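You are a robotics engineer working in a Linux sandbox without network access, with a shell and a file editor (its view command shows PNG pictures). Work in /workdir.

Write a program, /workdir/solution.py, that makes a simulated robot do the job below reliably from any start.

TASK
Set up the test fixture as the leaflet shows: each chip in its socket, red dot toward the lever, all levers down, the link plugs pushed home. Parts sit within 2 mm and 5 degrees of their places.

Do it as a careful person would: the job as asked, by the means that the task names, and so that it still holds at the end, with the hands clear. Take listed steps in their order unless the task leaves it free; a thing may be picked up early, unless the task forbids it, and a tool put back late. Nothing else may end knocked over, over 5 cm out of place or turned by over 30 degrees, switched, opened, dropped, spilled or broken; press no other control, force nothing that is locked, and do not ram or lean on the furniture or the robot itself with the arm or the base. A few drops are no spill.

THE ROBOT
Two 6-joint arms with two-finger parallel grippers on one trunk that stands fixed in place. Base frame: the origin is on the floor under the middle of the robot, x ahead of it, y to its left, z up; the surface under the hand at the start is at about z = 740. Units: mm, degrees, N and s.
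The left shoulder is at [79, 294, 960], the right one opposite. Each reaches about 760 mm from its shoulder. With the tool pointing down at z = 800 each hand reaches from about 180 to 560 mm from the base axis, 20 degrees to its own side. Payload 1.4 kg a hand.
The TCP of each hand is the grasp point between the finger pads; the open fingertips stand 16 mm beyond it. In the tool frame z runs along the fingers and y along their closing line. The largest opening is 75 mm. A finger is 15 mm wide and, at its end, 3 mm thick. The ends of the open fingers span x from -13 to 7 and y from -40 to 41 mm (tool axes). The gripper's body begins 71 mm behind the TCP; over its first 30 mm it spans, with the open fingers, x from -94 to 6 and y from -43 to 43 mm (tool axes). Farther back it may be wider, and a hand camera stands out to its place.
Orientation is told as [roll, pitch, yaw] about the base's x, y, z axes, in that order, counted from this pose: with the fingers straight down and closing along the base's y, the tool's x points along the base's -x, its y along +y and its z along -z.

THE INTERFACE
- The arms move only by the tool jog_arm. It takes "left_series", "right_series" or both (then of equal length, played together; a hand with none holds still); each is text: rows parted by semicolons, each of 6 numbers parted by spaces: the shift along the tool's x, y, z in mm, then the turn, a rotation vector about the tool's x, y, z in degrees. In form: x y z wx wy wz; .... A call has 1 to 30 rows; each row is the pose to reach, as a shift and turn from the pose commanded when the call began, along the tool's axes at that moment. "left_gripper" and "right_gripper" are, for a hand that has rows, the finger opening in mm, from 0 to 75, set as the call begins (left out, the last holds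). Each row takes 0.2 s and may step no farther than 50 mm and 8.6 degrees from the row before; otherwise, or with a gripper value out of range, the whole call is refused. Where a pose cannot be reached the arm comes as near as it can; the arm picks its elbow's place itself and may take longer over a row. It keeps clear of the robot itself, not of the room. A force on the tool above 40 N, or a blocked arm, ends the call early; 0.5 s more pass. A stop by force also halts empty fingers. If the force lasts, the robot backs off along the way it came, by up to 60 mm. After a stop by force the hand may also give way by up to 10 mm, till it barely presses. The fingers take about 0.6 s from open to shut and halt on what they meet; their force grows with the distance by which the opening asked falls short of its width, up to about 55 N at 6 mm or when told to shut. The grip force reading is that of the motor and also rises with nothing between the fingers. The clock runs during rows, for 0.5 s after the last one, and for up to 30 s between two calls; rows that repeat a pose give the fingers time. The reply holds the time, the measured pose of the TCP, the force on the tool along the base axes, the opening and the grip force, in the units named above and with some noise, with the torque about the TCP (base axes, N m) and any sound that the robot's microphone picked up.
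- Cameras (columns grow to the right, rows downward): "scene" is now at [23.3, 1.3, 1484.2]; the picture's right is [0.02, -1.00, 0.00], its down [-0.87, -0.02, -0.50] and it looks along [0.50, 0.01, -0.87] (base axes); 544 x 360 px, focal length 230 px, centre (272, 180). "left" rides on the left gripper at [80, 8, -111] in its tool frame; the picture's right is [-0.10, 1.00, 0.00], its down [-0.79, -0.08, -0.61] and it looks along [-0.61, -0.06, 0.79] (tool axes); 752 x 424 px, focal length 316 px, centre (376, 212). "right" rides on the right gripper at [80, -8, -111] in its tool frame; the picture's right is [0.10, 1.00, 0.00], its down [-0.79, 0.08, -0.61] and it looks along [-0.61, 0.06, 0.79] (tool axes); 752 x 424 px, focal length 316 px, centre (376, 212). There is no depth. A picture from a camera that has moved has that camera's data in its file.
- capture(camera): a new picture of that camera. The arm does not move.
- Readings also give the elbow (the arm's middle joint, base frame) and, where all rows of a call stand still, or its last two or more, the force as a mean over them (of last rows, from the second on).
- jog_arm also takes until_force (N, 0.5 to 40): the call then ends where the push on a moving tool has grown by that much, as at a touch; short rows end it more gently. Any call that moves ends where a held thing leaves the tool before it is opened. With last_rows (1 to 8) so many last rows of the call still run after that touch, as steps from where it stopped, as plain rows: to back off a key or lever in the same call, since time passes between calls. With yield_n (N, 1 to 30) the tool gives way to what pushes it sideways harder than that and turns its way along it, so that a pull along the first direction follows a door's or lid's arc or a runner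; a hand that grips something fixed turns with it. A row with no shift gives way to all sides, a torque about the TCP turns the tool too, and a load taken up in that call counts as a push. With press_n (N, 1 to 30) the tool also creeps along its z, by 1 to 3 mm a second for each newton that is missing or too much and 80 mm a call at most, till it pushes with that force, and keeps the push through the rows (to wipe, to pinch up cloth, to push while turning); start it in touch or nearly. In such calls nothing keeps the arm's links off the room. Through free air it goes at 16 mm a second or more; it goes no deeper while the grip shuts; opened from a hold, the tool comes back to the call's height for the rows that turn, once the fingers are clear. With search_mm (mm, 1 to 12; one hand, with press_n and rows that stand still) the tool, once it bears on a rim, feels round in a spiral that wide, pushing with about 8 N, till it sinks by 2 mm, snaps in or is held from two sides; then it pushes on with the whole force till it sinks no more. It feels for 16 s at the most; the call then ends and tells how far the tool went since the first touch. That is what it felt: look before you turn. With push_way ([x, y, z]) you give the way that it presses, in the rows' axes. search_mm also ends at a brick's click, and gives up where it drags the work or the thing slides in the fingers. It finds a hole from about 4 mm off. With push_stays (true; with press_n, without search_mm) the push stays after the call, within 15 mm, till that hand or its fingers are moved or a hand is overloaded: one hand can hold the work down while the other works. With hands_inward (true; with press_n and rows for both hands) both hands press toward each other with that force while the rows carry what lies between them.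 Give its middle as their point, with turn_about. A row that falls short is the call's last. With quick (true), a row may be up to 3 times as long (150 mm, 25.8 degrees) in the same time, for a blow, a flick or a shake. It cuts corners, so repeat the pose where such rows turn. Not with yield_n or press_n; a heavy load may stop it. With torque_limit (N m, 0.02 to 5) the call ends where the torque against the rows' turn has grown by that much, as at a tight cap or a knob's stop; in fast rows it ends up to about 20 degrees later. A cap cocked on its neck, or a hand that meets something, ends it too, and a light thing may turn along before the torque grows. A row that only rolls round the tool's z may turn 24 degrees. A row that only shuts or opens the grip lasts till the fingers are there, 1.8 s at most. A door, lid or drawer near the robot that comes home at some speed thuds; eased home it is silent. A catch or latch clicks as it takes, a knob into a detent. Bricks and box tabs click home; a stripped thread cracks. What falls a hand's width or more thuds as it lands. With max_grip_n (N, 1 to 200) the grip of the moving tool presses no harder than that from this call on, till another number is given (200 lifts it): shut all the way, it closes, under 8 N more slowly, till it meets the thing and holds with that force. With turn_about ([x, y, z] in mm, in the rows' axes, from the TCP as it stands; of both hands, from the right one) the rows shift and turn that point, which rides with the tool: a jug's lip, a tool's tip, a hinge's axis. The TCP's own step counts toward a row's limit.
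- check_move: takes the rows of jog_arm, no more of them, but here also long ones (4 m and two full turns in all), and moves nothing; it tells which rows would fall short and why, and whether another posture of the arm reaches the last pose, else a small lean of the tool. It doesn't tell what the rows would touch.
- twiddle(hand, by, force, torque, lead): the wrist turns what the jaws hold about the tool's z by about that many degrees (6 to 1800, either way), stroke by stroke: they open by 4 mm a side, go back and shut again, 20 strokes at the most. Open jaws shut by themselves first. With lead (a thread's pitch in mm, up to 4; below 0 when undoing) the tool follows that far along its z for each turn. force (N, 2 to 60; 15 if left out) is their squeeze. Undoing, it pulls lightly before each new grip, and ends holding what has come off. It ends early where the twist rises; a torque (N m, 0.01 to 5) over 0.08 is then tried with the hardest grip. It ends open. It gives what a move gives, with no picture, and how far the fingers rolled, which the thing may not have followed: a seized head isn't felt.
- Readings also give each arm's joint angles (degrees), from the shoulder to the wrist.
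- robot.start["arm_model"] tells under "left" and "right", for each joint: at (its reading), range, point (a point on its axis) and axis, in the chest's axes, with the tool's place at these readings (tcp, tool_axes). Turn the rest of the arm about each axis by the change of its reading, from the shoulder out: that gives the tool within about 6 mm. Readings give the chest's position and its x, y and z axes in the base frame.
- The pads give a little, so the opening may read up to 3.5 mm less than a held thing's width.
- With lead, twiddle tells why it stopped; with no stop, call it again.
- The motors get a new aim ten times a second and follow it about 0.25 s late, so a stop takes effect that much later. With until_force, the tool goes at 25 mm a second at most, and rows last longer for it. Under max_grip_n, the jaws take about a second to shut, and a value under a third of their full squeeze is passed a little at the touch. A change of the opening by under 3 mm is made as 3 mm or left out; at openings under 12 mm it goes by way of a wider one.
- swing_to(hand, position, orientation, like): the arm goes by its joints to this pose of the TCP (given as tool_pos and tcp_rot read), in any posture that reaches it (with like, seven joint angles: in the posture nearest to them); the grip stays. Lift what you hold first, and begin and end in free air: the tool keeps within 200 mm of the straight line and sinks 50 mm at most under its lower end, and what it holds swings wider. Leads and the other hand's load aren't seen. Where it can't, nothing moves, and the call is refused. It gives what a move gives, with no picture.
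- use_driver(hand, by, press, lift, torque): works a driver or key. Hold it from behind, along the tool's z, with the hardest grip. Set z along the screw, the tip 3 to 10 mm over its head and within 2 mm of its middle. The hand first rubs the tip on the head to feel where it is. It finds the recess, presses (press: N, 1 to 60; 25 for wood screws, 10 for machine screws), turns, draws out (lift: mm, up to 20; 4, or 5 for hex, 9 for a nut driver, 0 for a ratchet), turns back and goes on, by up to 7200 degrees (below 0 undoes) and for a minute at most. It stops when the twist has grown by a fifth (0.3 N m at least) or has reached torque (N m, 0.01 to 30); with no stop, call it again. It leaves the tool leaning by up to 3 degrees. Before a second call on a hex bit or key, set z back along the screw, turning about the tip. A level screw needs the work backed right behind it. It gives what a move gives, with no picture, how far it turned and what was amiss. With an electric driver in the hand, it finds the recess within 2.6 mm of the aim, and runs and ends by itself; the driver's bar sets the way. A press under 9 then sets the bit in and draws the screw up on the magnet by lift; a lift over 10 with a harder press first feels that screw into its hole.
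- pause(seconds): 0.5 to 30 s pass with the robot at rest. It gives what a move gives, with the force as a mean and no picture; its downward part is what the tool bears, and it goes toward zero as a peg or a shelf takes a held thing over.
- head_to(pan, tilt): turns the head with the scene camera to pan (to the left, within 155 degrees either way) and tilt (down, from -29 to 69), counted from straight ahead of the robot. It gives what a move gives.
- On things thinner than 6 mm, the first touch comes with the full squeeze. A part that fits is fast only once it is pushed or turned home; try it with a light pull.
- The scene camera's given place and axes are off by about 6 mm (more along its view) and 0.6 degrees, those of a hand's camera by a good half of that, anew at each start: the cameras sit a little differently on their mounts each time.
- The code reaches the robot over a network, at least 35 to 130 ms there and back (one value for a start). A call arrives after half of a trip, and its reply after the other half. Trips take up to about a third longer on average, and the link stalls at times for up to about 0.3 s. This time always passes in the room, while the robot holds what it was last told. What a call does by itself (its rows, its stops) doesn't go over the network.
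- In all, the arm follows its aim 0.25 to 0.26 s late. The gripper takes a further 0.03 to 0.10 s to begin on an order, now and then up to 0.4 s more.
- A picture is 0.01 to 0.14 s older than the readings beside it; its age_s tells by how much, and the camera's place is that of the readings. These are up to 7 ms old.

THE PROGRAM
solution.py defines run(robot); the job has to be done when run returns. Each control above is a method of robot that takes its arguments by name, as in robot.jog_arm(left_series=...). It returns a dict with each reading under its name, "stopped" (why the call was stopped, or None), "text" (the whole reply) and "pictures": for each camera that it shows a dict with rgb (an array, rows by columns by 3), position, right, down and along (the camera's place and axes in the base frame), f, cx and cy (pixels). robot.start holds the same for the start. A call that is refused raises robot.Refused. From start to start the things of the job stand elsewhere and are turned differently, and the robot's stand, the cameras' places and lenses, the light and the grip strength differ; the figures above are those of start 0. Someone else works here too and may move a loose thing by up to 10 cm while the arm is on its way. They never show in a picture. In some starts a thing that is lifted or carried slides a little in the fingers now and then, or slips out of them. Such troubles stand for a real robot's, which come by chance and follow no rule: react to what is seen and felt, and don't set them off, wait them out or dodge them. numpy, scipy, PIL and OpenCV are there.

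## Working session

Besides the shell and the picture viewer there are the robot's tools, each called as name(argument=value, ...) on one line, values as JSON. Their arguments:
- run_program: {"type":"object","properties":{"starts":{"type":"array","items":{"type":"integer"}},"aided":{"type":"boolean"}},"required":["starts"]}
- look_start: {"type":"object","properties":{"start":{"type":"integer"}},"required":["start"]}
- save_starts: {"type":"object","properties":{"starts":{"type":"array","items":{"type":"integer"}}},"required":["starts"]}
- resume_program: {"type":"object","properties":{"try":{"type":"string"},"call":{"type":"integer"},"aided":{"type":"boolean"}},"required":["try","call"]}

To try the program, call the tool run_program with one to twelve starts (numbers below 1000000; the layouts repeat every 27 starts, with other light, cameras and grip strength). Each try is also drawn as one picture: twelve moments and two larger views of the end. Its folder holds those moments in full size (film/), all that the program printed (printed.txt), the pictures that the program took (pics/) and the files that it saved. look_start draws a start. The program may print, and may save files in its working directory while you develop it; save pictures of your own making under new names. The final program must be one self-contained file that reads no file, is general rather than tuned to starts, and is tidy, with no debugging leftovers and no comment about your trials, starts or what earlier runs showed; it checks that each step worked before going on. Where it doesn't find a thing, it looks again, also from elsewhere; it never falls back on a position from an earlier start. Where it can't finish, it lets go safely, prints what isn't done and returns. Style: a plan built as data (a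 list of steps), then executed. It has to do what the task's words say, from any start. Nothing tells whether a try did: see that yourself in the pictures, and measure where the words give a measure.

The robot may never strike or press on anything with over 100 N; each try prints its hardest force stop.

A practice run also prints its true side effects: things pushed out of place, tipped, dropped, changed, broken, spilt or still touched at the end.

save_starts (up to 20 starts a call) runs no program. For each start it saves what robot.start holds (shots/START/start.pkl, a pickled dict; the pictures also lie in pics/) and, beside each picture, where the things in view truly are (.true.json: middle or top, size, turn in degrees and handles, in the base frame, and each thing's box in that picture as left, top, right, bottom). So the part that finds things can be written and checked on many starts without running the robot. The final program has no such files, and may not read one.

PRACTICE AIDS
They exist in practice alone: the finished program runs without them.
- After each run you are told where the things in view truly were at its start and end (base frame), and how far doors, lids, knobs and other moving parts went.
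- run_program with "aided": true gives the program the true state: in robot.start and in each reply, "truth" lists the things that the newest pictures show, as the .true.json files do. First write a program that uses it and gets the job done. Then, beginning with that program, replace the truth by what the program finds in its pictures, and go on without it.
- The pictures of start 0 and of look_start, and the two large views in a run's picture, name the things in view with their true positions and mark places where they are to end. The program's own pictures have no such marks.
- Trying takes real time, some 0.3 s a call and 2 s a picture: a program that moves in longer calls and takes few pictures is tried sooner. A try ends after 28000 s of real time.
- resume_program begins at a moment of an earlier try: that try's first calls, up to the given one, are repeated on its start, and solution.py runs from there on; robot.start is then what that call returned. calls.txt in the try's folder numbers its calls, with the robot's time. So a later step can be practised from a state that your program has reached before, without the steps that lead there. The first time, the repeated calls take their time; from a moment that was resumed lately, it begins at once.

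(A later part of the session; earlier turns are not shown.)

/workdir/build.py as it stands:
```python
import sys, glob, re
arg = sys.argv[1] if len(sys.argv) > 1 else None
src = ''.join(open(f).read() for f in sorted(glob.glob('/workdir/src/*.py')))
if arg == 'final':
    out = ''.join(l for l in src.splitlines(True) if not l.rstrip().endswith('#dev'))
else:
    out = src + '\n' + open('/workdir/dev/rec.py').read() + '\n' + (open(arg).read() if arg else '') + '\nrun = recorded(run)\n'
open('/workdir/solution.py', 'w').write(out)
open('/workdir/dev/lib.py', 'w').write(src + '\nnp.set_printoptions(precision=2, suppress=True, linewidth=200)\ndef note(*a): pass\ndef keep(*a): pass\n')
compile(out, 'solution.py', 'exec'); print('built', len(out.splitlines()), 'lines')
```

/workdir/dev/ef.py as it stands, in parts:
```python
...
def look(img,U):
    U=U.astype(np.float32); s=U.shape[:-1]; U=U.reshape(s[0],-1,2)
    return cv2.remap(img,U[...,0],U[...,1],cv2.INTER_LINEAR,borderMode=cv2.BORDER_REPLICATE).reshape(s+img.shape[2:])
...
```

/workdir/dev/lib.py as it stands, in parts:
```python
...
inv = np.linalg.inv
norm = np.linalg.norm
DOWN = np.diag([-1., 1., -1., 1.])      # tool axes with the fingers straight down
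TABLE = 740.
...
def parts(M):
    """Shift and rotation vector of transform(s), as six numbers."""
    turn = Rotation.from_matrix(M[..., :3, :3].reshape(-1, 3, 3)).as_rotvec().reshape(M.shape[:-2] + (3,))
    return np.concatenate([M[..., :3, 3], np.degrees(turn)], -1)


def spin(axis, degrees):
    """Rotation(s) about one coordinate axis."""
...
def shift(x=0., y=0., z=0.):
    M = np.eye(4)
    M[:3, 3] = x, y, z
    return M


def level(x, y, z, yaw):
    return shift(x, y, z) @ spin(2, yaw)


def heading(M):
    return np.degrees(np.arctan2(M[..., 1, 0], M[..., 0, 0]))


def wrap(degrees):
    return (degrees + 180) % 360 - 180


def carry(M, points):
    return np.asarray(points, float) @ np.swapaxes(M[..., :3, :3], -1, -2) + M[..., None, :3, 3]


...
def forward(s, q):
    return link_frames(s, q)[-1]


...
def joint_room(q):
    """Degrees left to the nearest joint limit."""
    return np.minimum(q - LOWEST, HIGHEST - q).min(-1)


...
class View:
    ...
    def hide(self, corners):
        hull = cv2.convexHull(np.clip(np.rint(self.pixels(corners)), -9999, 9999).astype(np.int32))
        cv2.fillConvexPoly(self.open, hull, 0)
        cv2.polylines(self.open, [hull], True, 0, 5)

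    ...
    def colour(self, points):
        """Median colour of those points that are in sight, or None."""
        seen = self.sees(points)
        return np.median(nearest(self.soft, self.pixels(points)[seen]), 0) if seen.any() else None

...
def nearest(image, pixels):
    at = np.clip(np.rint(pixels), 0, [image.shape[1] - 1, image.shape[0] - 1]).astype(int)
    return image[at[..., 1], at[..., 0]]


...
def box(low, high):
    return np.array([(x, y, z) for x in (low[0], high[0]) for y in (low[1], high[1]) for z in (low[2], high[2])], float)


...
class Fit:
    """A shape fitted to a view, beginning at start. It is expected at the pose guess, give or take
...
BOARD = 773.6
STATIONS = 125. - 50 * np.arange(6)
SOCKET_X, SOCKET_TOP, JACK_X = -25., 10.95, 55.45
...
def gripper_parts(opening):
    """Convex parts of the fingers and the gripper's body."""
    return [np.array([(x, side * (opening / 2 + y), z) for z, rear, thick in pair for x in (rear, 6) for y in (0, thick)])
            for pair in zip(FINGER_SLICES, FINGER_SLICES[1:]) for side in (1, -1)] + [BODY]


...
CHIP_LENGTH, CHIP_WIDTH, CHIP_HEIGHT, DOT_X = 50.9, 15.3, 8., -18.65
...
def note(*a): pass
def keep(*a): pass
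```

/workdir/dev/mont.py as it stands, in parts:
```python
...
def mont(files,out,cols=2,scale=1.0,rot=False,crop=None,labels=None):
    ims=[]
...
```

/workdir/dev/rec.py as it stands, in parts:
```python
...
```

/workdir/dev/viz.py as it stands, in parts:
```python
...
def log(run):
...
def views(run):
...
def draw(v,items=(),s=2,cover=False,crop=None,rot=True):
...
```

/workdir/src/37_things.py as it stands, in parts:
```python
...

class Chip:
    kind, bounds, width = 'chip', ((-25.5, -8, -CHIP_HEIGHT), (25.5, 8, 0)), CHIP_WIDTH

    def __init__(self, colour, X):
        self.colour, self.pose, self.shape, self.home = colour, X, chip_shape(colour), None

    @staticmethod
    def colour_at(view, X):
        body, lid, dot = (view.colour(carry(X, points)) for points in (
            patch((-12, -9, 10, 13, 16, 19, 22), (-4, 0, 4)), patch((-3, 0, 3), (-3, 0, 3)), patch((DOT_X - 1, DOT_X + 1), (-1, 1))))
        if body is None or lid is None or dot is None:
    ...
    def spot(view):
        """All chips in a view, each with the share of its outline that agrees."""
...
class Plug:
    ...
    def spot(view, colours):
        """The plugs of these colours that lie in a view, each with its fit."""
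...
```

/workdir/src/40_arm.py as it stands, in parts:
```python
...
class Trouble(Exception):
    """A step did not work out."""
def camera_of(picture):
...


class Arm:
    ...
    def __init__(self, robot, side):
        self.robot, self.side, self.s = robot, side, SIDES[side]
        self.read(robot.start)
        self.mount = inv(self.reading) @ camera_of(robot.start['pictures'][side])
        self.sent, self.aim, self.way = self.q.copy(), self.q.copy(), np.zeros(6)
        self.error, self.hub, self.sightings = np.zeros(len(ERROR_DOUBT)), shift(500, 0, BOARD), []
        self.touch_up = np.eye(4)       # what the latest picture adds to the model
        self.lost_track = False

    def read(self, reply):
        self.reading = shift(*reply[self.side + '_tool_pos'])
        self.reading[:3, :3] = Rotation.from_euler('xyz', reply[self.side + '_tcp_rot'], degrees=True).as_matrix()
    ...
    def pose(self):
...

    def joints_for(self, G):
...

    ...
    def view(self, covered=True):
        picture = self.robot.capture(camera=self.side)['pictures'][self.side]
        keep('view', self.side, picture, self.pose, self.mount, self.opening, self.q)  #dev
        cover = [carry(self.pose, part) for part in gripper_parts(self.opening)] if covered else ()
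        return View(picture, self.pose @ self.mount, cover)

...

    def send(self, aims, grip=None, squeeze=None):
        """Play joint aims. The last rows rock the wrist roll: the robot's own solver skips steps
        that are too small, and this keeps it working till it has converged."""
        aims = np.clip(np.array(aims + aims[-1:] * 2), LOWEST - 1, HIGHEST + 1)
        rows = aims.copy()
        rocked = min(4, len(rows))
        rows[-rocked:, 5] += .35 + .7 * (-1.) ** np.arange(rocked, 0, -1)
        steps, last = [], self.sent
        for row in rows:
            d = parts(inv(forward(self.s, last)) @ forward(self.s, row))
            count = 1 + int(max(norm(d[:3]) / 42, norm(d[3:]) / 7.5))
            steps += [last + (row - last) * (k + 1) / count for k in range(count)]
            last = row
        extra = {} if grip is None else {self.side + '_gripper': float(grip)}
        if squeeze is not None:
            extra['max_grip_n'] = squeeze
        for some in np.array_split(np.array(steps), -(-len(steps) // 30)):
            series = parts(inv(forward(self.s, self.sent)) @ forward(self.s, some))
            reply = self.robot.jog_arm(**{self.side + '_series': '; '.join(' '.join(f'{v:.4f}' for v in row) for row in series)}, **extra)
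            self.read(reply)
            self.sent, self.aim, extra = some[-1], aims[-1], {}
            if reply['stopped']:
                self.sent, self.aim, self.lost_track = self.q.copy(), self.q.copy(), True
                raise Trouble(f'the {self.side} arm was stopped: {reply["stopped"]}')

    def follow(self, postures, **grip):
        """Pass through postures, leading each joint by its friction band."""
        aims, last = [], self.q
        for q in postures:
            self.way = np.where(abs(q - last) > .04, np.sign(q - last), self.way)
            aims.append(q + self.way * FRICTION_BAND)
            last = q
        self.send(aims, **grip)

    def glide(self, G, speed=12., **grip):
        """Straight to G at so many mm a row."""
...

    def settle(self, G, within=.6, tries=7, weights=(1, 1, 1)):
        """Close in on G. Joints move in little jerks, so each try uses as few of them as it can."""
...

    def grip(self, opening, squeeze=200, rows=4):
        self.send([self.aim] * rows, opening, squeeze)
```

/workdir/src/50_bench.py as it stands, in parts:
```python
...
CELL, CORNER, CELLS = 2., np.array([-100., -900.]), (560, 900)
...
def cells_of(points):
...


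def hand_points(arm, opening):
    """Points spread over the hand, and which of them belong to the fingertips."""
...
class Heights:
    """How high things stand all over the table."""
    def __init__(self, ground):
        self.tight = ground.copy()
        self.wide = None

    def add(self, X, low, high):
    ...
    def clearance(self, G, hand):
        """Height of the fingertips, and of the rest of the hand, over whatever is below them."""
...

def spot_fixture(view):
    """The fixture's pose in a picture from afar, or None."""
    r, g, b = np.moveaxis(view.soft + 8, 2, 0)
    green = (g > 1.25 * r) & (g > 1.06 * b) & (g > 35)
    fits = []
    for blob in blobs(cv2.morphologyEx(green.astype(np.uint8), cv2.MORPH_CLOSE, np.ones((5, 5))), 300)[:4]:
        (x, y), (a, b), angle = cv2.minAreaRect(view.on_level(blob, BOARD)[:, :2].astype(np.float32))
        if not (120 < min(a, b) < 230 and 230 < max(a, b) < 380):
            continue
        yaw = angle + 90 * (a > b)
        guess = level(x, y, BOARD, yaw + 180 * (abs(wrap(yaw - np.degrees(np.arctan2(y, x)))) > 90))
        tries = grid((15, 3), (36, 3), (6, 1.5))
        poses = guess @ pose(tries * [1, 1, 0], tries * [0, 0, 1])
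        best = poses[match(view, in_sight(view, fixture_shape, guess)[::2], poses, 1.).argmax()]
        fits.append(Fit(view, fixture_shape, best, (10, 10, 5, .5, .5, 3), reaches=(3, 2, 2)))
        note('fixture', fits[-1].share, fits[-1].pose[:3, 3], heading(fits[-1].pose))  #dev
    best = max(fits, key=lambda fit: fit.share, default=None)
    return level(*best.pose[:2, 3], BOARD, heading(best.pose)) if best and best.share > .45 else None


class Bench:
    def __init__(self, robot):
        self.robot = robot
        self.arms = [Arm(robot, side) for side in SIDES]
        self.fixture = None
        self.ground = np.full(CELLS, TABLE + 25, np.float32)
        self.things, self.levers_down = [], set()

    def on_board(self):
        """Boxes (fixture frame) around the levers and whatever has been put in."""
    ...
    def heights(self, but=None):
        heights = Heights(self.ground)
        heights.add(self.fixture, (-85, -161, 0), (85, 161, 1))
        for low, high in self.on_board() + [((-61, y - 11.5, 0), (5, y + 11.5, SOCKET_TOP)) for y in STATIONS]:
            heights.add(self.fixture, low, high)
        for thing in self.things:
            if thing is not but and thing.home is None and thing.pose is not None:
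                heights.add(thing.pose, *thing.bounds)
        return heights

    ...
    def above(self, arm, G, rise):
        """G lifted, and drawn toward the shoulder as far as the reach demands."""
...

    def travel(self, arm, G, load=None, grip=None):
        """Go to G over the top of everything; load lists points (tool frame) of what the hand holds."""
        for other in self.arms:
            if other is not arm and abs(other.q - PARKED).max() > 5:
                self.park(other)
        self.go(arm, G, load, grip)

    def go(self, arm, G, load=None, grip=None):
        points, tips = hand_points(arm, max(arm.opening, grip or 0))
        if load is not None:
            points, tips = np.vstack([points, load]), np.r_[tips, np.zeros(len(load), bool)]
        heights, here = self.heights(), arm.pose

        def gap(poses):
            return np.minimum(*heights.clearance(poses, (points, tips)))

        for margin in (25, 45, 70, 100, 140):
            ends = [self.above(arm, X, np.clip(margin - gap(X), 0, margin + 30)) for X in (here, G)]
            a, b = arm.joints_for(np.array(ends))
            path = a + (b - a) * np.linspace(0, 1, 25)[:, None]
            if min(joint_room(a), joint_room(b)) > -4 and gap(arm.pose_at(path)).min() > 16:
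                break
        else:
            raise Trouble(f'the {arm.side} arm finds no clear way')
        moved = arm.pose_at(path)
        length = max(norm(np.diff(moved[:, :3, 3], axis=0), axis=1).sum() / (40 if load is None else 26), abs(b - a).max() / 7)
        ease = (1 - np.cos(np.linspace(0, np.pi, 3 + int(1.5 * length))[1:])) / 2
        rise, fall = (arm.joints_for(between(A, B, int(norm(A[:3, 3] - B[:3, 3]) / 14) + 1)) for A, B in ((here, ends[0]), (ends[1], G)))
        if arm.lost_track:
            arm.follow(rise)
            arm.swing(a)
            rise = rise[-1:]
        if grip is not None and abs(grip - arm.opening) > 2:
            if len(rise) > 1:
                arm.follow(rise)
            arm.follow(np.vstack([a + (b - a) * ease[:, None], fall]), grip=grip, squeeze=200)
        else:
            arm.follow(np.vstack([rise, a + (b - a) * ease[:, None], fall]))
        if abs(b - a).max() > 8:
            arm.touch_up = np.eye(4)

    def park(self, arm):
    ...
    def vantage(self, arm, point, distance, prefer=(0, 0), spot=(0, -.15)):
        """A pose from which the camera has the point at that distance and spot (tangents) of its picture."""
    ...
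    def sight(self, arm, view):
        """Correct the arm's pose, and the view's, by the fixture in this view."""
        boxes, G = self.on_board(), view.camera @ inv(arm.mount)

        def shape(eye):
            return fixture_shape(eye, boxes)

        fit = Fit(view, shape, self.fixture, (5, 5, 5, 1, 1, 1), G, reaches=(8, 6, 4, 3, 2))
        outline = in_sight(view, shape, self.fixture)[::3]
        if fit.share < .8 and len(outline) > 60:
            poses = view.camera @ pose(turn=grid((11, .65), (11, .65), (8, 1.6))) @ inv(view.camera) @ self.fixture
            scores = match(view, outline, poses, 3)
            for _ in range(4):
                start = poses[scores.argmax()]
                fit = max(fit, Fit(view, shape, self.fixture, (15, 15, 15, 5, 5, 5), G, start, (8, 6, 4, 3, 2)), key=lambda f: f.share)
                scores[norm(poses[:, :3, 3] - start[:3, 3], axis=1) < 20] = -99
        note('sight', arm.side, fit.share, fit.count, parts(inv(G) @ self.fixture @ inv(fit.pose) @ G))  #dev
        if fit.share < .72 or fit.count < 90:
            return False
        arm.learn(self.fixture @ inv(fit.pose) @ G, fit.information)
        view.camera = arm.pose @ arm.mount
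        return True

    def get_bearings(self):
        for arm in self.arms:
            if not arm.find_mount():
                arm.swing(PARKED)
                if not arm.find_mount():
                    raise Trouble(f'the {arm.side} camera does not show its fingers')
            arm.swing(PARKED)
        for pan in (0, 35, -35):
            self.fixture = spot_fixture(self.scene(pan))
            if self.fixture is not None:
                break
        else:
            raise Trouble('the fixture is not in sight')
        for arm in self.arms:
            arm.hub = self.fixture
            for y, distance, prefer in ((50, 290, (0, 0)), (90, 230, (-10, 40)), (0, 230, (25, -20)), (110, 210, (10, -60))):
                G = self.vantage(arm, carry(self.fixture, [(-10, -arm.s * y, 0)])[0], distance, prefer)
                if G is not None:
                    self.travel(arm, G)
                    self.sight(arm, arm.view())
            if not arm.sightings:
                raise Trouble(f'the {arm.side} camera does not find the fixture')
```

```bash
cd /workdir && python3 - <<'E'
import sys; sys.path.insert(0,'/workdir/dev')
from viz import *
L=log('012_start2')
for l in L:
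    if l[1]=='call' and l[2]=='capture': print(l[4]); break
for l in L:
    if l[1]=='call' and l[2]=='jog_arm': print(l[4]['text'], l[4].keys()); break
V=views('012_start2')
for v in V[3:]:
    F=[l for l in L if l[1]=='fixture'][0][2]
    P=carry(F,[(x,y,-33.6) for x in (-150,-130,-110) for y in range(-150,151,30)])
    c=v.colour(P)
    if c is not None: print(v.n,v.side,c,c[1]/c[0],c[2]/c[0])
E
```

```text
{'stopped': None, 'text': 'taken', 'taken': ''}
time: 9.8
left_tool_pos: [440.9, -42.9, 897.5]
left_tcp_rot: [-0.3, -14.9, -43.0]
left_ft_force: [-2.2, 1.7, -0.3]
left_ft_torque: [-0.01, 0.02, 0.0]
left_grip_width: 75.0
left_gripper_force: 0.0
left_joint angles: [41.9, 58.4, 0.0, 35.6, 71.1, 89.4, -1.1]
left_elbow: [242.0, 136.0, 1097.9]
right_tool_pos: [302.0, -411.4, 1017.6]
right_tcp_rot: [-0.1, -14.6, -24.2]
right_ft_force: [1.7, 0.0, 0.9]
right_ft_torque: [0.02, 0.03, 0.01]
right_grip_width: 75.0
right_gripper_force: 0.3
right_joint angles: [-24.7, -4.6, 0.0, 99.7, 70.3, 89.9, -0.4]
right_elbow: [59.2, -299.9, 1223.0]
left joints allow a turn about the tool's z of: [120.0, -120.0]
chest position: [0.2, 0.1, 960.0]
chest axes: [[1.0, 0.0, 0.0], [0.0, 1.0, 0.0], [0.0, 0.0, 1.0]]
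head pan, tilt: [0.0, 55.9] dict_keys(['stopped', 'text', 'time', 'left_tool_pos', 'left_tcp_rot', 'left_ft_force', 'left_ft_torque', 'left_grip_width', 'left_gripper_force', 'left_joint angles', 'left_elbow', 'right_tool_pos', 'right_tcp_rot', 'right_ft_force', 'right_ft_torque', 'right_grip_width', 'right_gripper_force', 'right_joint angles', 'right_elbow', "left joints allow a turn about the tool's z of", 'chest position', 'chest axes', 'head pan, tilt'])
8 left [101.94 125.95 143.95] 1.2355254 1.4120996
10 left [109.35 134.41 149.22] 1.2291856 1.3646156
12 left [101.34 126.32 144.19] 1.2465317 1.422854
14 left [146.71 166.67 185.29] 1.1360626 1.2629613
19 right [133.75 157.37 172.79] 1.1766396 1.2919168
21 right [136.52 155.82 169.85] 1.1413428 1.2441317
23 right [135.42 157.2  174.67] 1.1607921 1.289773
25 right [144.48 164.11 178.99] 1.1358707 1.238837
27 right [132.77 155.44 170.6 ] 1.1707586 1.2849189
29 right [136.09 160.19 178.99] 1.177138 1.3152779
37 left [129.49 152.53 173.73] 1.177949 1.3416317
39 left [110.84 132.97 149.67] 1.199653 1.3503042
41 left [141.81 162.65 181.16] 1.1469026 1.2774307
```

```bash
cd /workdir && python3 - <<'E'
s=open('src/40_arm.py').read()
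old=s[s.index("        extra = {} if grip is None else"):s.index("    def follow(")]
new='''        extra = {} if grip is None else {self.side + '_gripper': float(grip), 'max_grip_n': squeeze}
        for some in np.array_split(np.array(steps), -(-len(steps) // 30)):
            self.jog(parts(inv(forward(self.s, self.sent)) @ forward(self.s, some)), **extra)
            self.sent, self.aim, extra = some[-1], aims[-1], {}

    def jog(self, rows, **options):
        series = '; '.join(' '.join(f'{v:.4f}' for v in row) for row in rows)
        reply = self.robot.jog_arm(**{self.side + '_series': series}, **options)
        self.read(reply)
        if reply['stopped']:
            self.sent, self.aim, self.lost_track = self.q.copy(), self.q.copy(), True
            raise Trouble(f'the {self.side} arm was stopped: {reply["stopped"]}')

'''
s=s.replace(old,new).replace("def send(self, aims, grip=None, squeeze=None):","def send(self, aims, grip=None, squeeze=200):")
s=s[:s.index("    def grip(self")]+'''    def grip(self, opening, squeeze=200, rows=4):
        self.jog(np.zeros((rows, 6)), **{self.side + '_gripper': float(opening), 'max_grip_n': squeeze})


'''
s=s.replace("        self.lost_track = False\n\n    def read","        self.lost_track = False\n        self.load, self.hold = None, None       # what the hand holds, and its pose in the tool frame\n\n    def read")
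s=s.replace("""        cover = [carry(self.pose, part) for part in gripper_parts(self.opening)] if covered else ()
""","""        note('  creep', parts(inv(self.reading @ self.nominal) @ camera_of(picture))) if norm(parts(inv(self.reading @ self.nominal) @ camera_of(picture))) > .4 else 0  #dev
        cover = [carry(self.pose, part) for part in gripper_parts(self.opening)] if covered else ()
""")
s=s.replace("        self.sent, self.aim, self.way =","        self.nominal = self.mount  #dev\n        self.sent, self.aim, self.way =")
open('src/40_arm.py','w').write(s)

s=open('src/37_things.py').read()
s=s.replace('''class Chip:
    kind, bounds, width = 'chip', ((-25.5, -8, -CHIP_HEIGHT), (25.5, 8, 0)), CHIP_WIDTH
''','''TIP = np.array([.5, 0, 15.6])        # the middle of the fingertips' ends


def tips_at(point, pitch=0., yaw=0., lean=0.):
    """Tool pose(s) with the fingertips at a point; a pitch below zero points them ahead."""
    return pose(point) @ spin(2, yaw) @ spin(0, lean) @ spin(1, pitch) @ DOWN @ shift(*-TIP)


class Chip:
    kind, bounds, width = 'chip', ((-25.5, -8, -CHIP_HEIGHT), (25.5, 8, 0)), CHIP_WIDTH
    resting = shift(z=TABLE + CHIP_HEIGHT)
    opening, squeeze = 27, 10
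    grasps = np.array([tips_at((0, 0, -3.2), pitch, yaw) for yaw in (0, 180) for pitch in (0, -10, -20, -30)])
    grasp_costs = np.tile([.3, 0, .3, 1.2], 2)
''')
open('src/37_things.py','w').write(s)

s=open('src/50_bench.py').read()
s=s.replace('''def spot_fixture(view):''','''class Ground:
    """Where the pictures have shown the bare table."""

    def __init__(self):
        self.places = np.dstack([np.moveaxis(np.indices(CELLS), 0, 2) * CELL + CORNER, np.full(CELLS, TABLE)])
        self.bare = np.zeros(CELLS, bool)

    def survey(self, view):
        """Which cells this view shows, and which of them are bare."""
        r, g, b = np.moveaxis(np.log(view.soft + 4), 2, 0)
        bluish = (b - r > .12) & (b - r < .62) & (g - r > .3 * (b - r)) & (g - r < .85 * (b - r)) & (b > 3.6)
        if bluish.any():
            bluish &= b - r > .5 * np.median((b - r)[bluish])
        pixels, way = view.pixels(self.places), self.places - view.camera[:3, 3]
        seen = (nearest(view.open, pixels) > 0) & (norm(way, axis=2) < np.minimum(-2.6 * way[..., 2], 1.9 * view.f))
        return seen, seen & nearest(bluish, pixels)

    def take_in(self, view):
        self.bare |= cv2.morphologyEx(self.survey(view)[1].astype(np.uint8), cv2.MORPH_OPEN, np.ones((3, 3))) > 0

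    def heights(self):
        return np.where(self.bare, TABLE, TABLE + 24).astype(np.float32)


def spot_fixture(view):''')
s=s.replace("self.ground = np.full(CELLS, TABLE + 25, np.float32)","self.ground = Ground()")
s=s.replace("heights = Heights(self.ground)","heights = Heights(self.ground.heights())").replace("self.tight = ground.copy()","self.tight = ground")
s=s.replace('''    def travel(self, arm, G, load=None, grip=None):
        """Go to G over the top of everything; load lists points (tool frame) of what the hand holds."""''','''    def travel(self, arm, G, grip=None):
        """Go to G over the top of everything, with the other arm out of the way."""''')
s=s.replace("        self.go(arm, G, load, grip)","        self.go(arm, G, grip)").replace("def go(self, arm, G, load=None, grip=None):","def go(self, arm, G, grip=None):")
s=s.replace('''        if load is not None:
            points, tips = np.vstack([points, load]), np.r_[tips, np.zeros(len(load), bool)]
        heights, here = self.heights(), arm.pose
''','''        if arm.load:
            points, tips = np.vstack([points, carry(arm.hold, box(*arm.load.bounds))]), np.r_[tips, np.zeros(8, bool)]
        heights, here = self.heights(arm.load), arm.pose
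''').replace("(40 if load is None else 26)","(26 if arm.load else 40)").replace(", grip=grip, squeeze=200)",", grip=grip)")
s=s.replace('''        boxes, G = self.on_board(), view.camera @ inv(arm.mount)
''','''        boxes, G = self.on_board(), view.camera @ inv(arm.mount)
''')
s=s.replace('''    def get_bearings(self):''','''    def look(self, arm):
        """A picture from the arm, placed by the fixture where it shows."""
        view = arm.view()
        unhidden = view.open.copy()
        if arm.load:
            view.hide(carry(arm.pose @ arm.hold, box(*np.add(arm.load.bounds, [[-2], [2]]))))
        view.placed = self.sight(arm, view)
        if view.placed:
            self.ground.take_in(view)
        view.open = unhidden
        return view

    def get_bearings(self):''').replace("                    self.sight(arm, arm.view())","                    self.look(arm)")
open('src/50_bench.py','w').write(s)
E
cat > src/60_handling.py <<'E'
# ---------------------------------------------------------------- finding, taking and setting down

def raised(X, rise):
    return shift(z=rise) @ X


def strain(arm, G, rise=22.):
    """How awkward it is to be at G and to rise from there; infinite out of reach."""
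    room = np.minimum(joint_room(arm.joints_for(G)), joint_room(arm.joints_for(raised(G, rise))) + 4)
    return np.where(room > 1, 20 / (np.maximum(room, 1) + 4), np.inf)


def record(bench, thing):
    """Enter a thing that has been seen, in place of the older entry for it."""
    for known in bench.things:
        near = norm(known.pose[:3, 3] - thing.pose[:3, 3]) < 14
        if known.kind == thing.kind and (near if thing.kind == 'chip' else known.colour == thing.colour):
            if known.home is None:
                known.pose, known.colour, known.shape = thing.pose, thing.colour, thing.shape
            return known
    bench.things.append(thing)
    return thing


def search(bench, kind, colour):
    """Look over the table till a loose thing of that kind and colour is known."""
    stops = {'chip': [(-55, 290), (-150, 120), (-150, 300), (40, 290), (-50, 400), (-150, -60), (-20, 60), (-20, -80)]}[kind]
    for x, y in stops:
        found = [thing for thing in bench.things if (thing.kind, thing.colour, thing.home) == (kind, colour, None)]
        if found:
            return found
        point = carry(bench.fixture, [(x, y, -25)])[0]
        for arm in sorted(bench.arms, key=lambda arm: abs(point[1] + 300 * arm.s)):
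            G = bench.vantage(arm, point, 250, spot=(0, -.25))
            if G is not None:
                bench.travel(arm, G, 75)
                for thing, fit in Chip.spot(bench.look(arm)):
                    record(bench, thing)
                break
    raise Trouble(f'no {colour} {kind} is in sight')


def staging_places(bench, thing):
    """Poses on the bare table with room for the thing and the fingers, and what each costs."""
    free = bench.heights(thing).tight <= TABLE
    room = cv2.distanceTransform(free.astype(np.uint8), cv2.DIST_L2, 5) * CELL
    spots = bench.ground.places[::10, ::10][room[::10, ::10] > 38] * [1, 1, 0]
    spots = spots[np.argsort(norm(spots - carry(bench.fixture, [(-150, 0, -BOARD)]), axis=1))[:160]]
    places = pose(spots)[:, None] @ spin(2, np.arange(0, 360, 15.)) @ thing.resting
    return places.reshape(-1, 4, 4), np.repeat(20 / (nearest(room, cells_of(spots)) - 28), 24)


class Routes:
    """The ways to bring a thing to its goal: at once, or set down on the table and taken anew."""

    def __init__(self, bench, thing, goal):
        self.bench, self.thing, self.goal = bench, thing, goal
        self.heights = bench.heights(thing)
        self.places, self.place_costs = staging_places(bench, thing)
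        onward = [strain(arm, self.places @ g) + cost + self.direct(arm, g) for arm in bench.arms
                  for g, cost in zip(thing.grasps, thing.grasp_costs) if np.isfinite(self.direct(arm, g))]
        self.place_costs = self.place_costs + np.min(onward + [np.full(len(self.places), np.inf)], 0)

    def clear(self, arm, G):
        return self.heights.clearance(G, hand_points(arm, self.thing.opening))[1] > 3

    def direct(self, arm, g):
        return float(strain(arm, self.goal @ g))

    def onward(self, arm, g):
        """Cost and pose of the best next place for the thing when it is held by the grasp g."""
        if np.isfinite(self.direct(arm, g)):
            return self.direct(arm, g), self.goal
        costs = 5 + self.place_costs + strain(arm, self.places @ g)
        for k in np.argsort(costs)[:30]:
            if np.isfinite(costs[k]) and self.clear(arm, self.places[k] @ g):
                return costs[k], self.places[k]
        return np.inf, None

    def choose(self):
        """Cost, arm and grasp of the best way to take the thing where it lies."""
        options = [(float(strain(arm, self.thing.pose @ g)) + cost, arm, g) for arm in self.bench.arms
                   for g, cost in zip(self.thing.grasps, self.thing.grasp_costs)]
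        options = [(cost + self.onward(arm, g)[0], arm, g) for cost, arm, g in options if np.isfinite(cost)]
        return min(options, key=lambda option: option[0], default=(np.inf, None, None))


def find_again(bench, view, thing):
    """Bring a lying thing's pose up to date from a view; tells whether it was seen."""
    fit = Fit(view, thing.shape, thing.pose, (4, 4, 3, .7, .7, 3), reaches=(8, 6, 4, 3, 2))
    note('  again', fit.share, fit.count, parts(inv(thing.pose) @ fit.pose))  #dev
    if fit.share > .75 and fit.count > 30:
        thing.pose = fit.pose
        return True
    others = [known.pose[:3, 3] for known in bench.things if known is not thing]
    found = [seen.pose for seen, _ in Chip.spot(view) if seen.colour == thing.colour
             and all(norm(seen.pose[:3, 3] - other) > 14 for other in others)]
    if found:
        thing.pose = min(found, key=lambda X: norm(X[:3, 3] - thing.pose[:3, 3]))
    return bool(found)


def upright(X):
    return level(*X[:3, 3], heading(X))


def take(bench, arm, thing, g):
    """Close in on a thing by eye, grip it and lift it."""
    bench.travel(arm, raised(upright(thing.pose) @ g, 24), thing.opening)
    for rise in (9, 9, 9, 9):
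        before = thing.pose
        if not find_again(bench, bench.look(arm), thing):
            bench.things.remove(thing)
            raise Trouble(f'the {thing.colour} {thing.kind} is no longer there')
        if norm(thing.pose[:3, 3] - before[:3, 3]) > 15 or abs(wrap(heading(thing.pose) - heading(before))) > 12:
            raise Trouble(f'the {thing.colour} {thing.kind} has been moved')
        G = upright(thing.pose) @ g
        miss = parts(inv(raised(G, rise)) @ arm.pose)
        if norm(miss[:3]) < 2.5:
            break
        arm.glide(raised(G, rise), 8)
    arm.glide(G, 4)
    arm.settle(G, .7, 4)
    keep('mark', 'grasp'); arm.view()  #dev
    arm.grip(0, thing.squeeze, 6)
    note('  gripped', arm.opening)  #dev
    arm.load, arm.hold = thing, inv(arm.pose) @ thing.pose
    arm.glide(bench.above(arm, arm.pose, 25), 5)
    check_hold(bench, arm, bench.look(arm))


def check_hold(bench, arm, view):
    """Measure how the load sits in the fingers."""
    thing = arm.load
    fit = Fit(view, thing.shape, arm.pose @ arm.hold, (2, 1, 2, 1, 5, 1), reaches=(8, 6, 4, 3, 2))
    note('  hold', fit.share, fit.count, parts(inv(arm.pose @ arm.hold) @ fit.pose), arm.opening)  #dev
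    if fit.share < .6:
        raise Trouble(f'the {thing.colour} {thing.kind} is not in the hand')
    thing.pose, arm.hold = fit.pose, inv(arm.pose) @ fit.pose


def let_go(bench, arm):
    thing = arm.load
    thing.pose, arm.load = arm.pose @ arm.hold, None
    arm.grip(thing.opening)
    arm.glide(bench.above(arm, arm.pose, 20), 5)


def set_down(bench, arm, place):
    thing = arm.load
    bench.travel(arm, raised(place @ inv(arm.hold), 22))
    check_hold(bench, arm, bench.look(arm))
    arm.glide(raised(place @ inv(arm.hold), 4), 6)
    arm.glide(raised(place @ inv(arm.hold), -1.5), 2)
    let_go(bench, arm)
    thing.pose = place
    find_again(bench, bench.look(arm), thing)


E
cat > src/70_chips.py <<'E'
# ---------------------------------------------------------------- chips

SEAT_Z = SOCKET_TOP + 3


def seat_of(bench, station):
    return bench.fixture @ shift(SOCKET_X, STATIONS[station], SEAT_Z)


def seat_chip(bench, arm, station):
    chip, seat = arm.load, seat_of(bench, station)
    bench.travel(arm, raised(seat @ inv(arm.hold), 24))
    check_hold(bench, arm, bench.look(arm))
    arm.glide(raised(seat @ inv(arm.hold), 8), 5)
    for _ in range(3):
        check_hold(bench, arm, bench.look(arm))
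        miss = parts(inv(raised(seat, 8)) @ chip.pose)
        note('  over', miss)  #dev
        if norm(miss[:2]) < .6 and abs(miss[5]) < .6:
            break
        arm.settle(raised(seat @ inv(arm.hold), 8), .45, 5, (1, 1, .3))
    arm.glide(raised(seat @ inv(arm.hold), 1.5), 2)
    check_hold(bench, arm, bench.look(arm))
    note('  down', parts(inv(seat) @ chip.pose), arm.force)  #dev
    let_go(bench, arm)
    find_again(bench, bench.look(arm), chip)
    note('  seated', parts(inv(seat) @ chip.pose))  #dev
    chip.home = station


def put_chip(bench, station, colour):
    seat = seat_of(bench, station)
    chip = None
    for _ in range(4):
        chips = [chip] if chip else search(bench, 'chip', colour)
        (cost, arm, g), routes = min(((routes.choose(), routes) for routes in (Routes(bench, chip, seat) for chip in chips)),
                                     key=lambda option: option[0][0])
        chip = routes.thing
        note('route', station, colour, cost, arm and arm.side, chip.pose[:3, 3], heading(chip.pose), len(routes.places))  #dev
        if not np.isfinite(cost):
            raise Trouble(f'no way to bring the {colour} chip')
        take(bench, arm, chip, g)
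        place = routes.onward(arm, inv(arm.hold))[1]
        if place is seat:
            return seat_chip(bench, arm, station)
        note('stage', place[:3, 3], heading(place))  #dev
        set_down(bench, arm, place)


E
cat > exp/c1.py <<'E'
def run(robot):
    b = Bench(robot); b.get_bearings(); keep('fixture', b.fixture)
    try:
        for k, c in enumerate(('white', 'purple', 'grey', 'purple', 'white', 'grey')):
            put_chip(b, k, c)
    finally:
        keep('ground', b.ground.bare)
    for arm in b.arms: b.park(arm)
E
python3 build.py exp/c1.py
```

```text
built 1211 lines
```

run_program(starts=[1])

```text
start 1: the program ran to its end; ended at 123 s after 76 calls; force stops 0; side effects: none; picture: runs/013_start1/film.png
truly, at the start (base frame, mm): white chip middle [493.0, 313.0, 755.0], turned -92.0 degrees; purple chip middle [415.0, 363.0, 755.0], turned 88.0 degrees; grey chip middle [491.0, 265.0, 755.0], turned -92.0 degrees; purple chip middle [411.0, 268.0, 755.0], turned -92.0 degrees; white chip middle [413.0, 315.0, 755.0], turned 88.0 degrees; grey chip middle [495.0, 361.0, 755.0], turned -92.0 degrees; red link plug middle [629.0, 48.0, 746.0], turned -40.0 degrees; yellow link plug middle [528.0, -332.0, 746.0], turned -174.0 degrees; blue link plug middle [558.0, -190.0, 746.0], turned 27.0 degrees; white link plug middle [384.0, -103.0, 746.0], turned 159.0 degrees; socket one lever middle [454.0, 169.0, 801.0], turned to 0.0 degrees (shut 90.0, open 0.0); socket two lever middle [454.0, 119.0, 801.0], turned to 0.0 degrees (shut 90.0, open 0.0); socket three lever middle [454.0, 69.0, 801.0], turned to 0.0 degrees (shut 90.0, open 0.0); chip rest middle [453.0, 314.0, 748.0], turned -92.0 degrees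; socket four lever middle [454.0, 19.0, 801.0], turned to 0.0 degrees (shut 90.0, open 0.0); plug holder middle [490.0, -250.0, 751.0], turned -90.0 degrees
truly, at the end (base frame, mm): white chip middle [484.0, 155.0, 785.0], turned -90.0 degrees; purple chip middle [415.0, 363.0, 755.0], turned 88.0 degrees; grey chip middle [491.0, 265.0, 755.0], turned -92.0 degrees; purple chip middle [411.0, 266.0, 755.0], turned -92.0 degrees; white chip middle [413.0, 315.0, 755.0], turned 88.0 degrees; grey chip middle [495.0, 361.0, 755.0], turned -92.0 degrees; red link plug middle [629.0, 48.0, 746.0], turned -40.0 degrees; yellow link plug middle [528.0, -332.0, 746.0], turned -174.0 degrees; blue link plug middle [558.0, -190.0, 746.0], turned 27.0 degrees; white link plug middle [384.0, -103.0, 746.0], turned 159.0 degrees; chip rest middle [453.0, 314.0, 748.0], turned -92.0 degrees; socket one lever middle [454.0, 169.0, 801.0], turned to 0.0 degrees (shut 90.0, open 0.0); socket two lever middle [454.0, 119.0, 801.0], turned to 0.0 degrees (shut 90.0, open 0.0); socket three lever middle [454.0, 69.0, 801.0], turned to 0.0 degrees (shut 90.0, open 0.0); plug holder middle [490.0, -250.0, 751.0], turned -90.0 degrees
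truly, parts that move: socket one lever turns from 90 (shut) to 0 (open) degrees: 0 at the start, 0 to 0 on the way, 0 at the end; socket two lever turns from 90 (shut) to 0 (open) degrees: 0 at the start, 0 to 0 on the way, 0 at the end; socket three lever turns from 90 (shut) to 0 (open) degrees: 0 at the start, 0 to 0 on the way, 0 at the end; socket four lever turns from 90 (shut) to 0 (open) degrees: 0 at the start, 0 to 0 on the way, 0 at the end; socket six lever turns from 90 (shut) to 0 (open) degrees: 0 at the start, 0 to 0 on the way, 0 at the end; socket five lever turns from 90 (shut) to 0 (open) degrees: 0 at the start, 0 to 0 on the way, 0 at the end
Traceback (most recent call last):
  File "solution.py", line 1195, in run
    main(Recorder(robot))
    ~~~~^^^^^^^^^^^^^^^^^
  File "solution.py", line 1206, in run
    put_chip(b, k, c)
    ~~~~~~~~^^^^^^^^^
  File "solution.py", line 1164, in put_chip
    take(bench, arm, chip, g)
    ~~~~^^^^^^^^^^^^^^^^^^^^^
  File "solution.py", line 1091, in take
    arm.glide(bench.above(arm, arm.pose, 25), 5)
    ~~~~~~~~~^^^^^^^^^^^^^^^^^^^^^^^^^^^^^^^^^^^
  File "solution.py", line 686, in glide
    self.follow(postures, **grip)
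    ~~~~~~~~~~~^^^^^^^^^^^^^^^^^^
  File "solution.py", line 678, in follow
    self.send(aims, **grip)
    ~~~~~~~~~^^^^^^^^^^^^^^
  File "solution.py", line 660, in send
    self.jog(parts(inv(forward(self.s, self.sent)) @ forward(self.s, some)), **extra)
    ~~~~~~~~^^^^^^^^^^^^^^^^^^^^^^^^^^^^^^^^^^^^^^^^^^^^^^^^^^^^^^^^^^^^^^^^^^^^^^^^^
  File "solution.py", line 669, in jog
    raise Trouble(f'the {self.side} arm was stopped: {reply["stopped"]}')
<run_path>.Trouble: the left arm was stopped: stopped in row 4 (left hand): the held thing left the tool; the commanded pose is now the measured one
```

```bash
cd /workdir && tail -n +12 runs/013_start1/out.txt; cat > dev/show.py <<'E'
import sys; sys.path.insert(0,'/workdir/dev')
from viz import *
run=sys.argv[1]; ns=[int(a) for a in sys.argv[2].split(',')]
s=float(sys.argv[3]) if len(sys.argv)>3 else 2
w,h=(int(a) for a in sys.argv[4].split('x')) if len(sys.argv)>4 else (240,170)
V=[v for v in views(run) if (v.n in ns if len(ns)!=2 else ns[0]<=v.n<=ns[1]) and v.side!='scene']
ims=[draw(v,s=s,crop=(carry(v.tool,[(0,0,18)])[0],w,h) if w<700 else None) for v in V]
mont(ims,'v/a.png',max(1,int(1500//(w*s))),labels=[f'{v.n} {v.side[0]}' for v in V])
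E
python3 dev/show.py 013_start1 30,80
```

```text
[20]   creep [ 0.12 -0.01 -0.42  0.09 -0.03 -0.05]
[20] sight right 0.85 502 [-2.45  0.74  0.15 -0.14  0.14 -0.18]
[22]   creep [ 0.21  0.08 -0.41 -0.    0.07  0.01]
[22] sight right 0.97 701 [-1.05 -1.58  3.25  0.36  0.57 -0.39]
[24] sight right 0.98 562 [ 1.5   1.33 -0.92 -0.15  0.06 -0.29]
[28]   creep [ 0.07  0.3   0.28  0.09 -0.08  0.04]
[28] sight left 0.95 440 [  2.86   5.52 -11.41  -0.26  -1.43  -0.7 ]
[28] chip purple 0.96 82 [413.35 270.82 762.61] -3.04
[28] chip purple 1.0 85 [418.5  365.26 760.6 ] 177.58
[28] chip grey 0.94 80 [494.54 360.91 765.27] -2.47
[28] chip grey 0.87 60 [491.67 267.31 762.75] -2.61
[28] chip white 1.0 85 [416.13 317.76 760.8 ] 177.33
[28] chip white 1.0 85 [493.49 314.36 763.36] -2.6
[28] route 0 white 1.02 left [493.49 314.36 763.36] -2.6 3840
[30] sight left 0.86 254 [ 2.53  2.18 -3.92  0.13 -0.36 -0.28]
[30]   again 1.0 85 [ 1.02 -0.41 -2.66  0.1  -0.25 -0.07]
[32] sight left 0.82 209 [-3.63 -6.17  3.59  0.12 -0.23  0.1 ]
[32]   again 0.33 28 [ 2.81 -2.56 -0.98 -0.04  0.33 -0.65]
[32] chip None 0.95 37 [423.28 358.37 757.84] 178.03
[32] chip white 1.0 48 [421.67 311.59 756.79] 177.45
[32] chip grey 1.0 85 [500.26 354.46 758.85] -2.22
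[32] chip white 1.0 85 [500.13 307.94 757.15] -2.72
[32] chip grey 0.99 84 [495.77 261.9  759.08] -3.21
[32] chip grey 0.33 28 [633.61 125.88 756.11] -30.07
[32] chip white 0.62 53 [608.48 108.55 752.5 ] 93.0
[32] chip white 0.39 33 [612.51 140.41 758.26] 85.18
[32] chip white 0.59 50 [603.47 124.34 754.82] 88.65
[34] sight left 0.8 202 [-0.38 -0.79  0.75  0.08  0.07 -0.04]
[34]   again 1.0 85 [ 0.65 -0.84 -0.43  0.04 -0.01 -0.11]
[36]   creep [-0.07 -0.17 -0.36  0.04 -0.08  0.03]
[36] sight left 0.81 203 [ 0.29  0.23 -0.34  0.07  0.02  0.09]
[36]   again 1.0 85 [ 0.14  0.35  0.06  0.06  0.01 -0.08]
[39]   settled 2 [ 0.09 -0.01  0.61 -0.31 -0.03  0.04]
[40]   creep [-0.14 -0.04 -0.44  0.05 -0.05  0.06]
[41]   gripped 14.9
[43] sight left 0.84 227 [ 2.36  4.35 -2.88 -0.12  0.18 -0.04]
[43]   hold 0.98 47 [ 1.05  0.5  -0.8   0.02 -0.37 -0.63] 14.9
[45]   creep [-0.29  0.09 -0.35  0.09 -0.14  0.07]
[45] sight left 0.98 556 [ 1.97  3.9  -1.64 -0.06  0.17 -0.07]
[45]   hold 0.94 45 [ 0.78 -0.01 -0.59 -0.04 -0.34 -0.14] 14.9
[47] sight left 0.97 521 [ 0.16  0.82  0.06  0.05  0.04 -0.01]
[47]   hold 0.92 45 [ 0.68 -0.12 -0.49 -0.03 -0.14  0.04] 14.9
[47]   over [-0.7   0.64 -0.84 -0.06  0.1   0.13]
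[51]   settled 4 [-0.25 -0.16 -0.06  0.17  0.2  -0.2 ]
[52] sight left 0.96 519 [ 0.49 -0.62  0.04  0.05  0.02  0.04]
[52]   hold 0.94 45 [ 0.5  -0.11 -0.37 -0.04 -0.13 -0.39] 14.9
[52]   over [ 0.36 -0.6  -0.48 -0.24 -0.32 -0.25]
[57]   settled 5 [ 0.08 -0.24  2.29 -0.35  0.32  0.51]
[58] sight left 0.96 516 [-0.22  0.6  -0.1  -0.04  0.03 -0.13]
[58]   hold 0.94 45 [ 0.03 -0.03 -0.03 -0.06 -0.02  0.04] 14.9
[58]   over [ 0.2   0.84 -2.11  0.29 -0.31 -0.34]
[63]   settled 5 [-0.18 -0.95  1.6   0.22  0.24 -0.11]
[65] sight left 0.96 508 [ 0.21  0.15  0.18 -0.09 -0.03  0.08]
[65]   hold 0.92 44 [-0.15  0.    0.12 -0.05  0.17 -0.08] 14.9
[65]   down [-0.3  -0.38  3.11 -0.11 -0.04  0.  ] [-1.1  0.2  1.3]
[68]   creep [-0.45  0.12 -0.26  0.04 -0.09  0.03]
[68] sight left 0.95 616 [-0.27 -0.57 -0.36  0.05 -0.01  0.02]
[68]   again 1.0 85 [-0.64  0.38 -1.07  0.02  0.04 -0.42]
[68]   seated [-0.94 -0.    2.04 -0.09 -0.   -0.42]
[68] route 1 purple 1.06 left [413.35 270.82 762.61] -3.04 3840
[70] sight left 0.93 430 [ 2.92  0.06  0.91 -0.05  0.65  0.17]
[70]   again 1.0 85 [-0.9  -1.51 -0.58  0.14 -0.11  0.21]
[72]   creep [ 0.42 -0.04  0.13  0.07 -0.08 -0.01]
[72] sight left 0.88 362 [ 0.34  2.23 -0.13 -0.12 -0.04 -0.28]
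[72]   again 1.0 85 [-0.42  0.28 -0.13  0.12 -0.17  0.02]
[73]   settled 0 [ 0.09 -0.16  0.52  0.05 -0.08  0.01]
[75]   gripped 14.9
[76] Traceback (most recent call last):
  File "solution.py", line 1195, in run
    main(Recorder(robot))
    ~~~~^^^^^^^^^^^^^^^^^
  File "solution.py", line 1206, in run
    put_chip(b, k, c)
    ~~~~~~~~^^^^^^^^^
  File "solution.py", line 1164, in put_chip
    take(bench, arm, chip, g)
    ~~~~^^^^^^^^^^^^^^^^^^^^^
  File "solution.py", line 1091, in take
    arm.glide(bench.above(arm, arm.pose, 25), 5)
    ~~~~~~~~~^^^^^^^^^^^^^^^^^^^^^^^^^^^^^^^^^^^
  File "solution.py", line 686, in glide
    self.follow(postures, **grip)
    ~~~~~~~~~~~^^^^^^^^^^^^^^^^^^
  File "solution.py", line 678, in follow
    self.send(aims, **grip)
    ~~~~~~~~~^^^^^^^^^^^^^^
  File "solution.py", line 660, in send
    self.jog(parts(inv(forward(self.s, self.sent)) @ forward(self.s, some)), **extra)
    ~~~~~~~~^^^^^^^^^^^^^^^^^^^^^^^^^^^^^^^^^^^^^^^^^^^^^^^^^^^^^^^^^^^^^^^^^^^^^^^^^
  File "solution.py", line 669, in jog
    raise Trouble(f'the {self.side} arm was stopped: {reply["stopped"]}')
<run_path>.Trouble: the left arm was stopped: stopped in row 4 (left hand): the held thing left the tool; the commanded pose is now the measured one
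```

View /workdir/v/a.png

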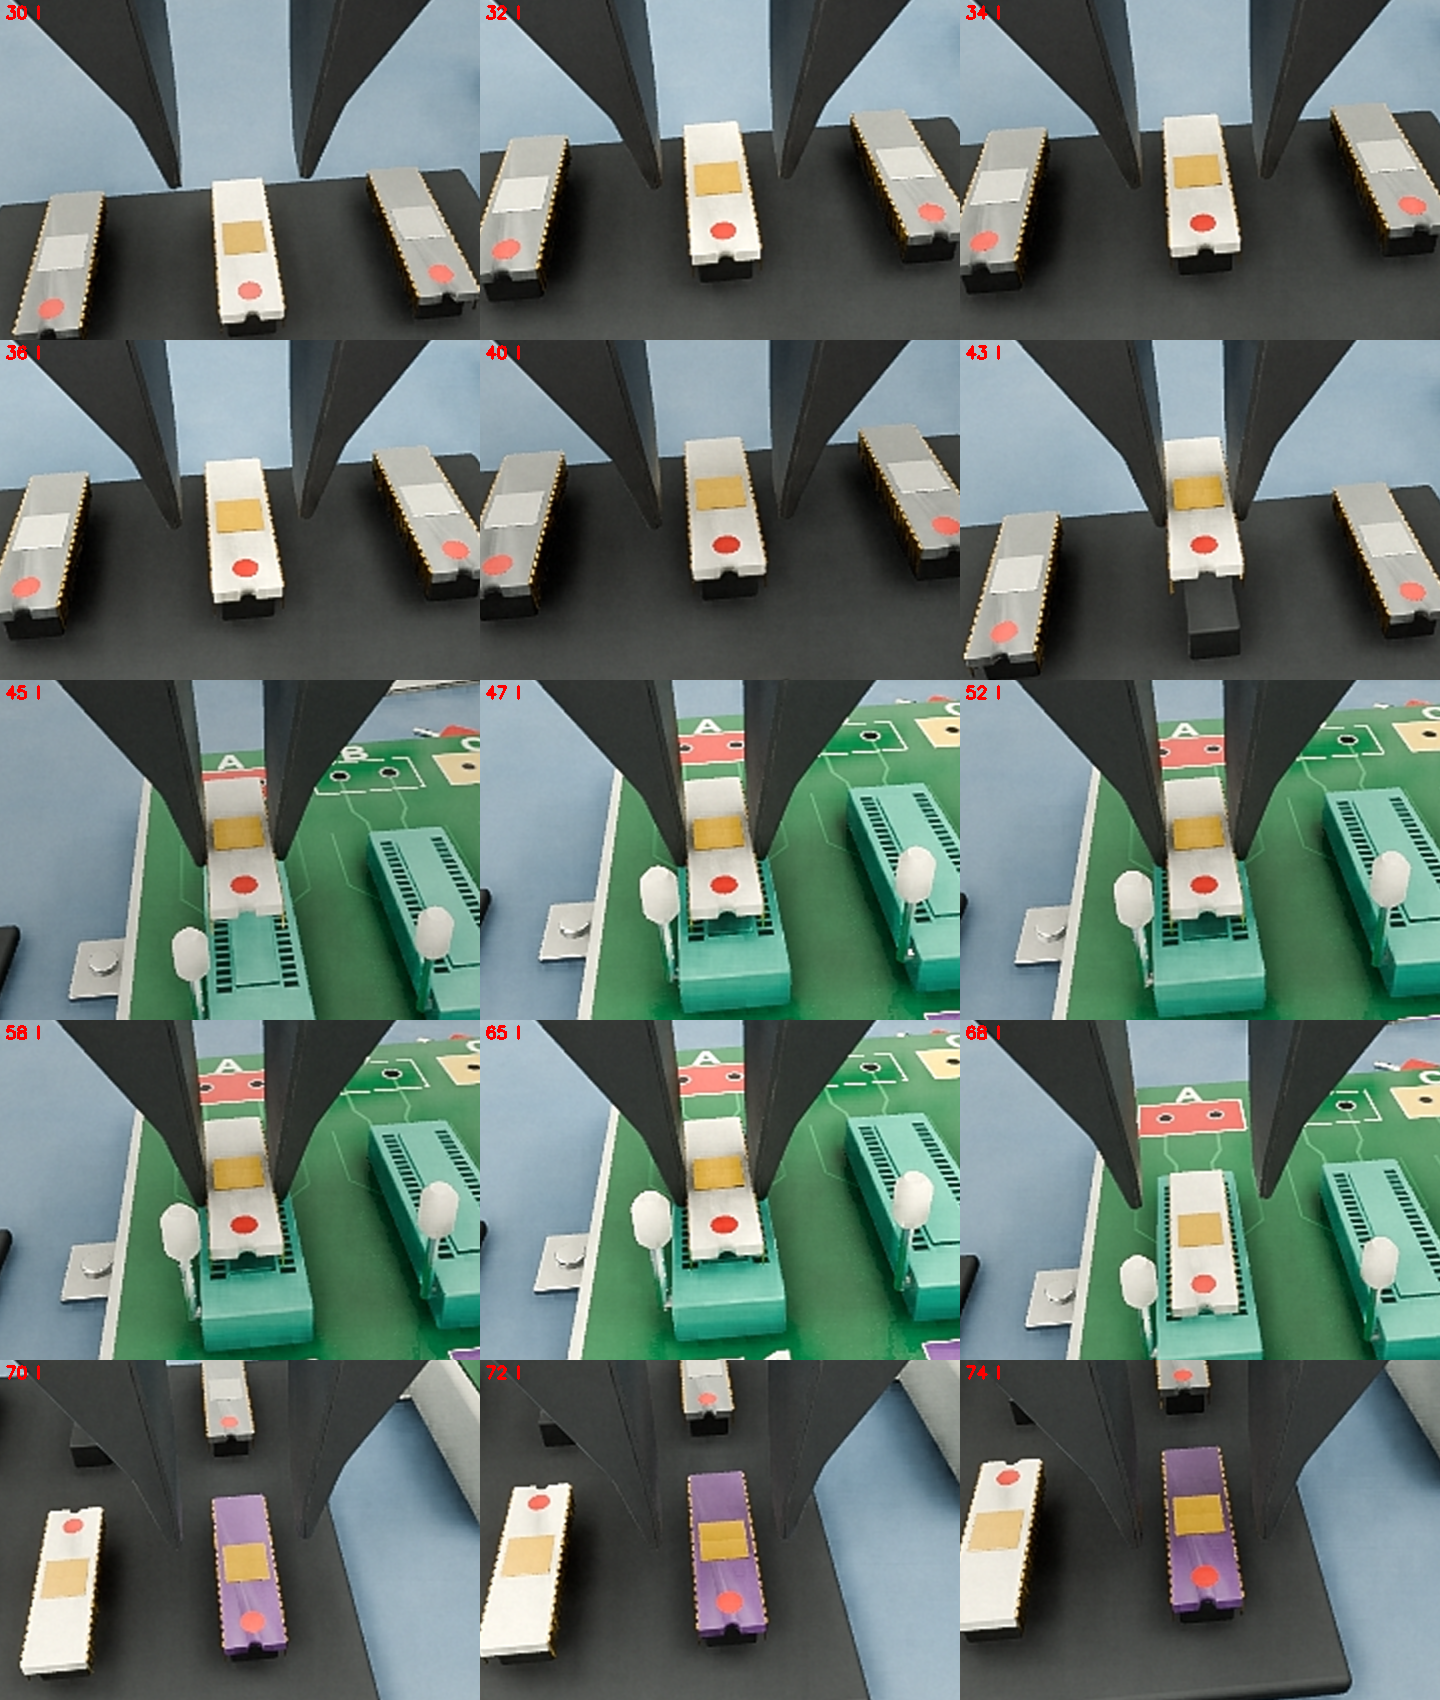

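```bash
cd /workdir && cat > /tmp/a.py <<'E'
import sys; sys.path.insert(0,'/workdir/dev')
from viz import *
V={v.n:v for v in views('013_start1')}
F=[l for l in log('013_start1') if l[1]=='fixture'][0][2]
ims=[]
for n in (68,):
    v=V[n]; f=Fit(v,fixture_shape,F,(15,15,15,5,5,5),v.tool,reaches=(8,6,4,3,2)); print(f.share)
    ims.append(draw(v,[(fixture_shape,f.pose)],s=4,crop=(carry(f.pose,[(-30,85,5)])[0],380,280)))
cv2.imwrite('v/a.png',ims[0])
E
python3 /tmp/a.py
```

```text
0.9259776536312849
```

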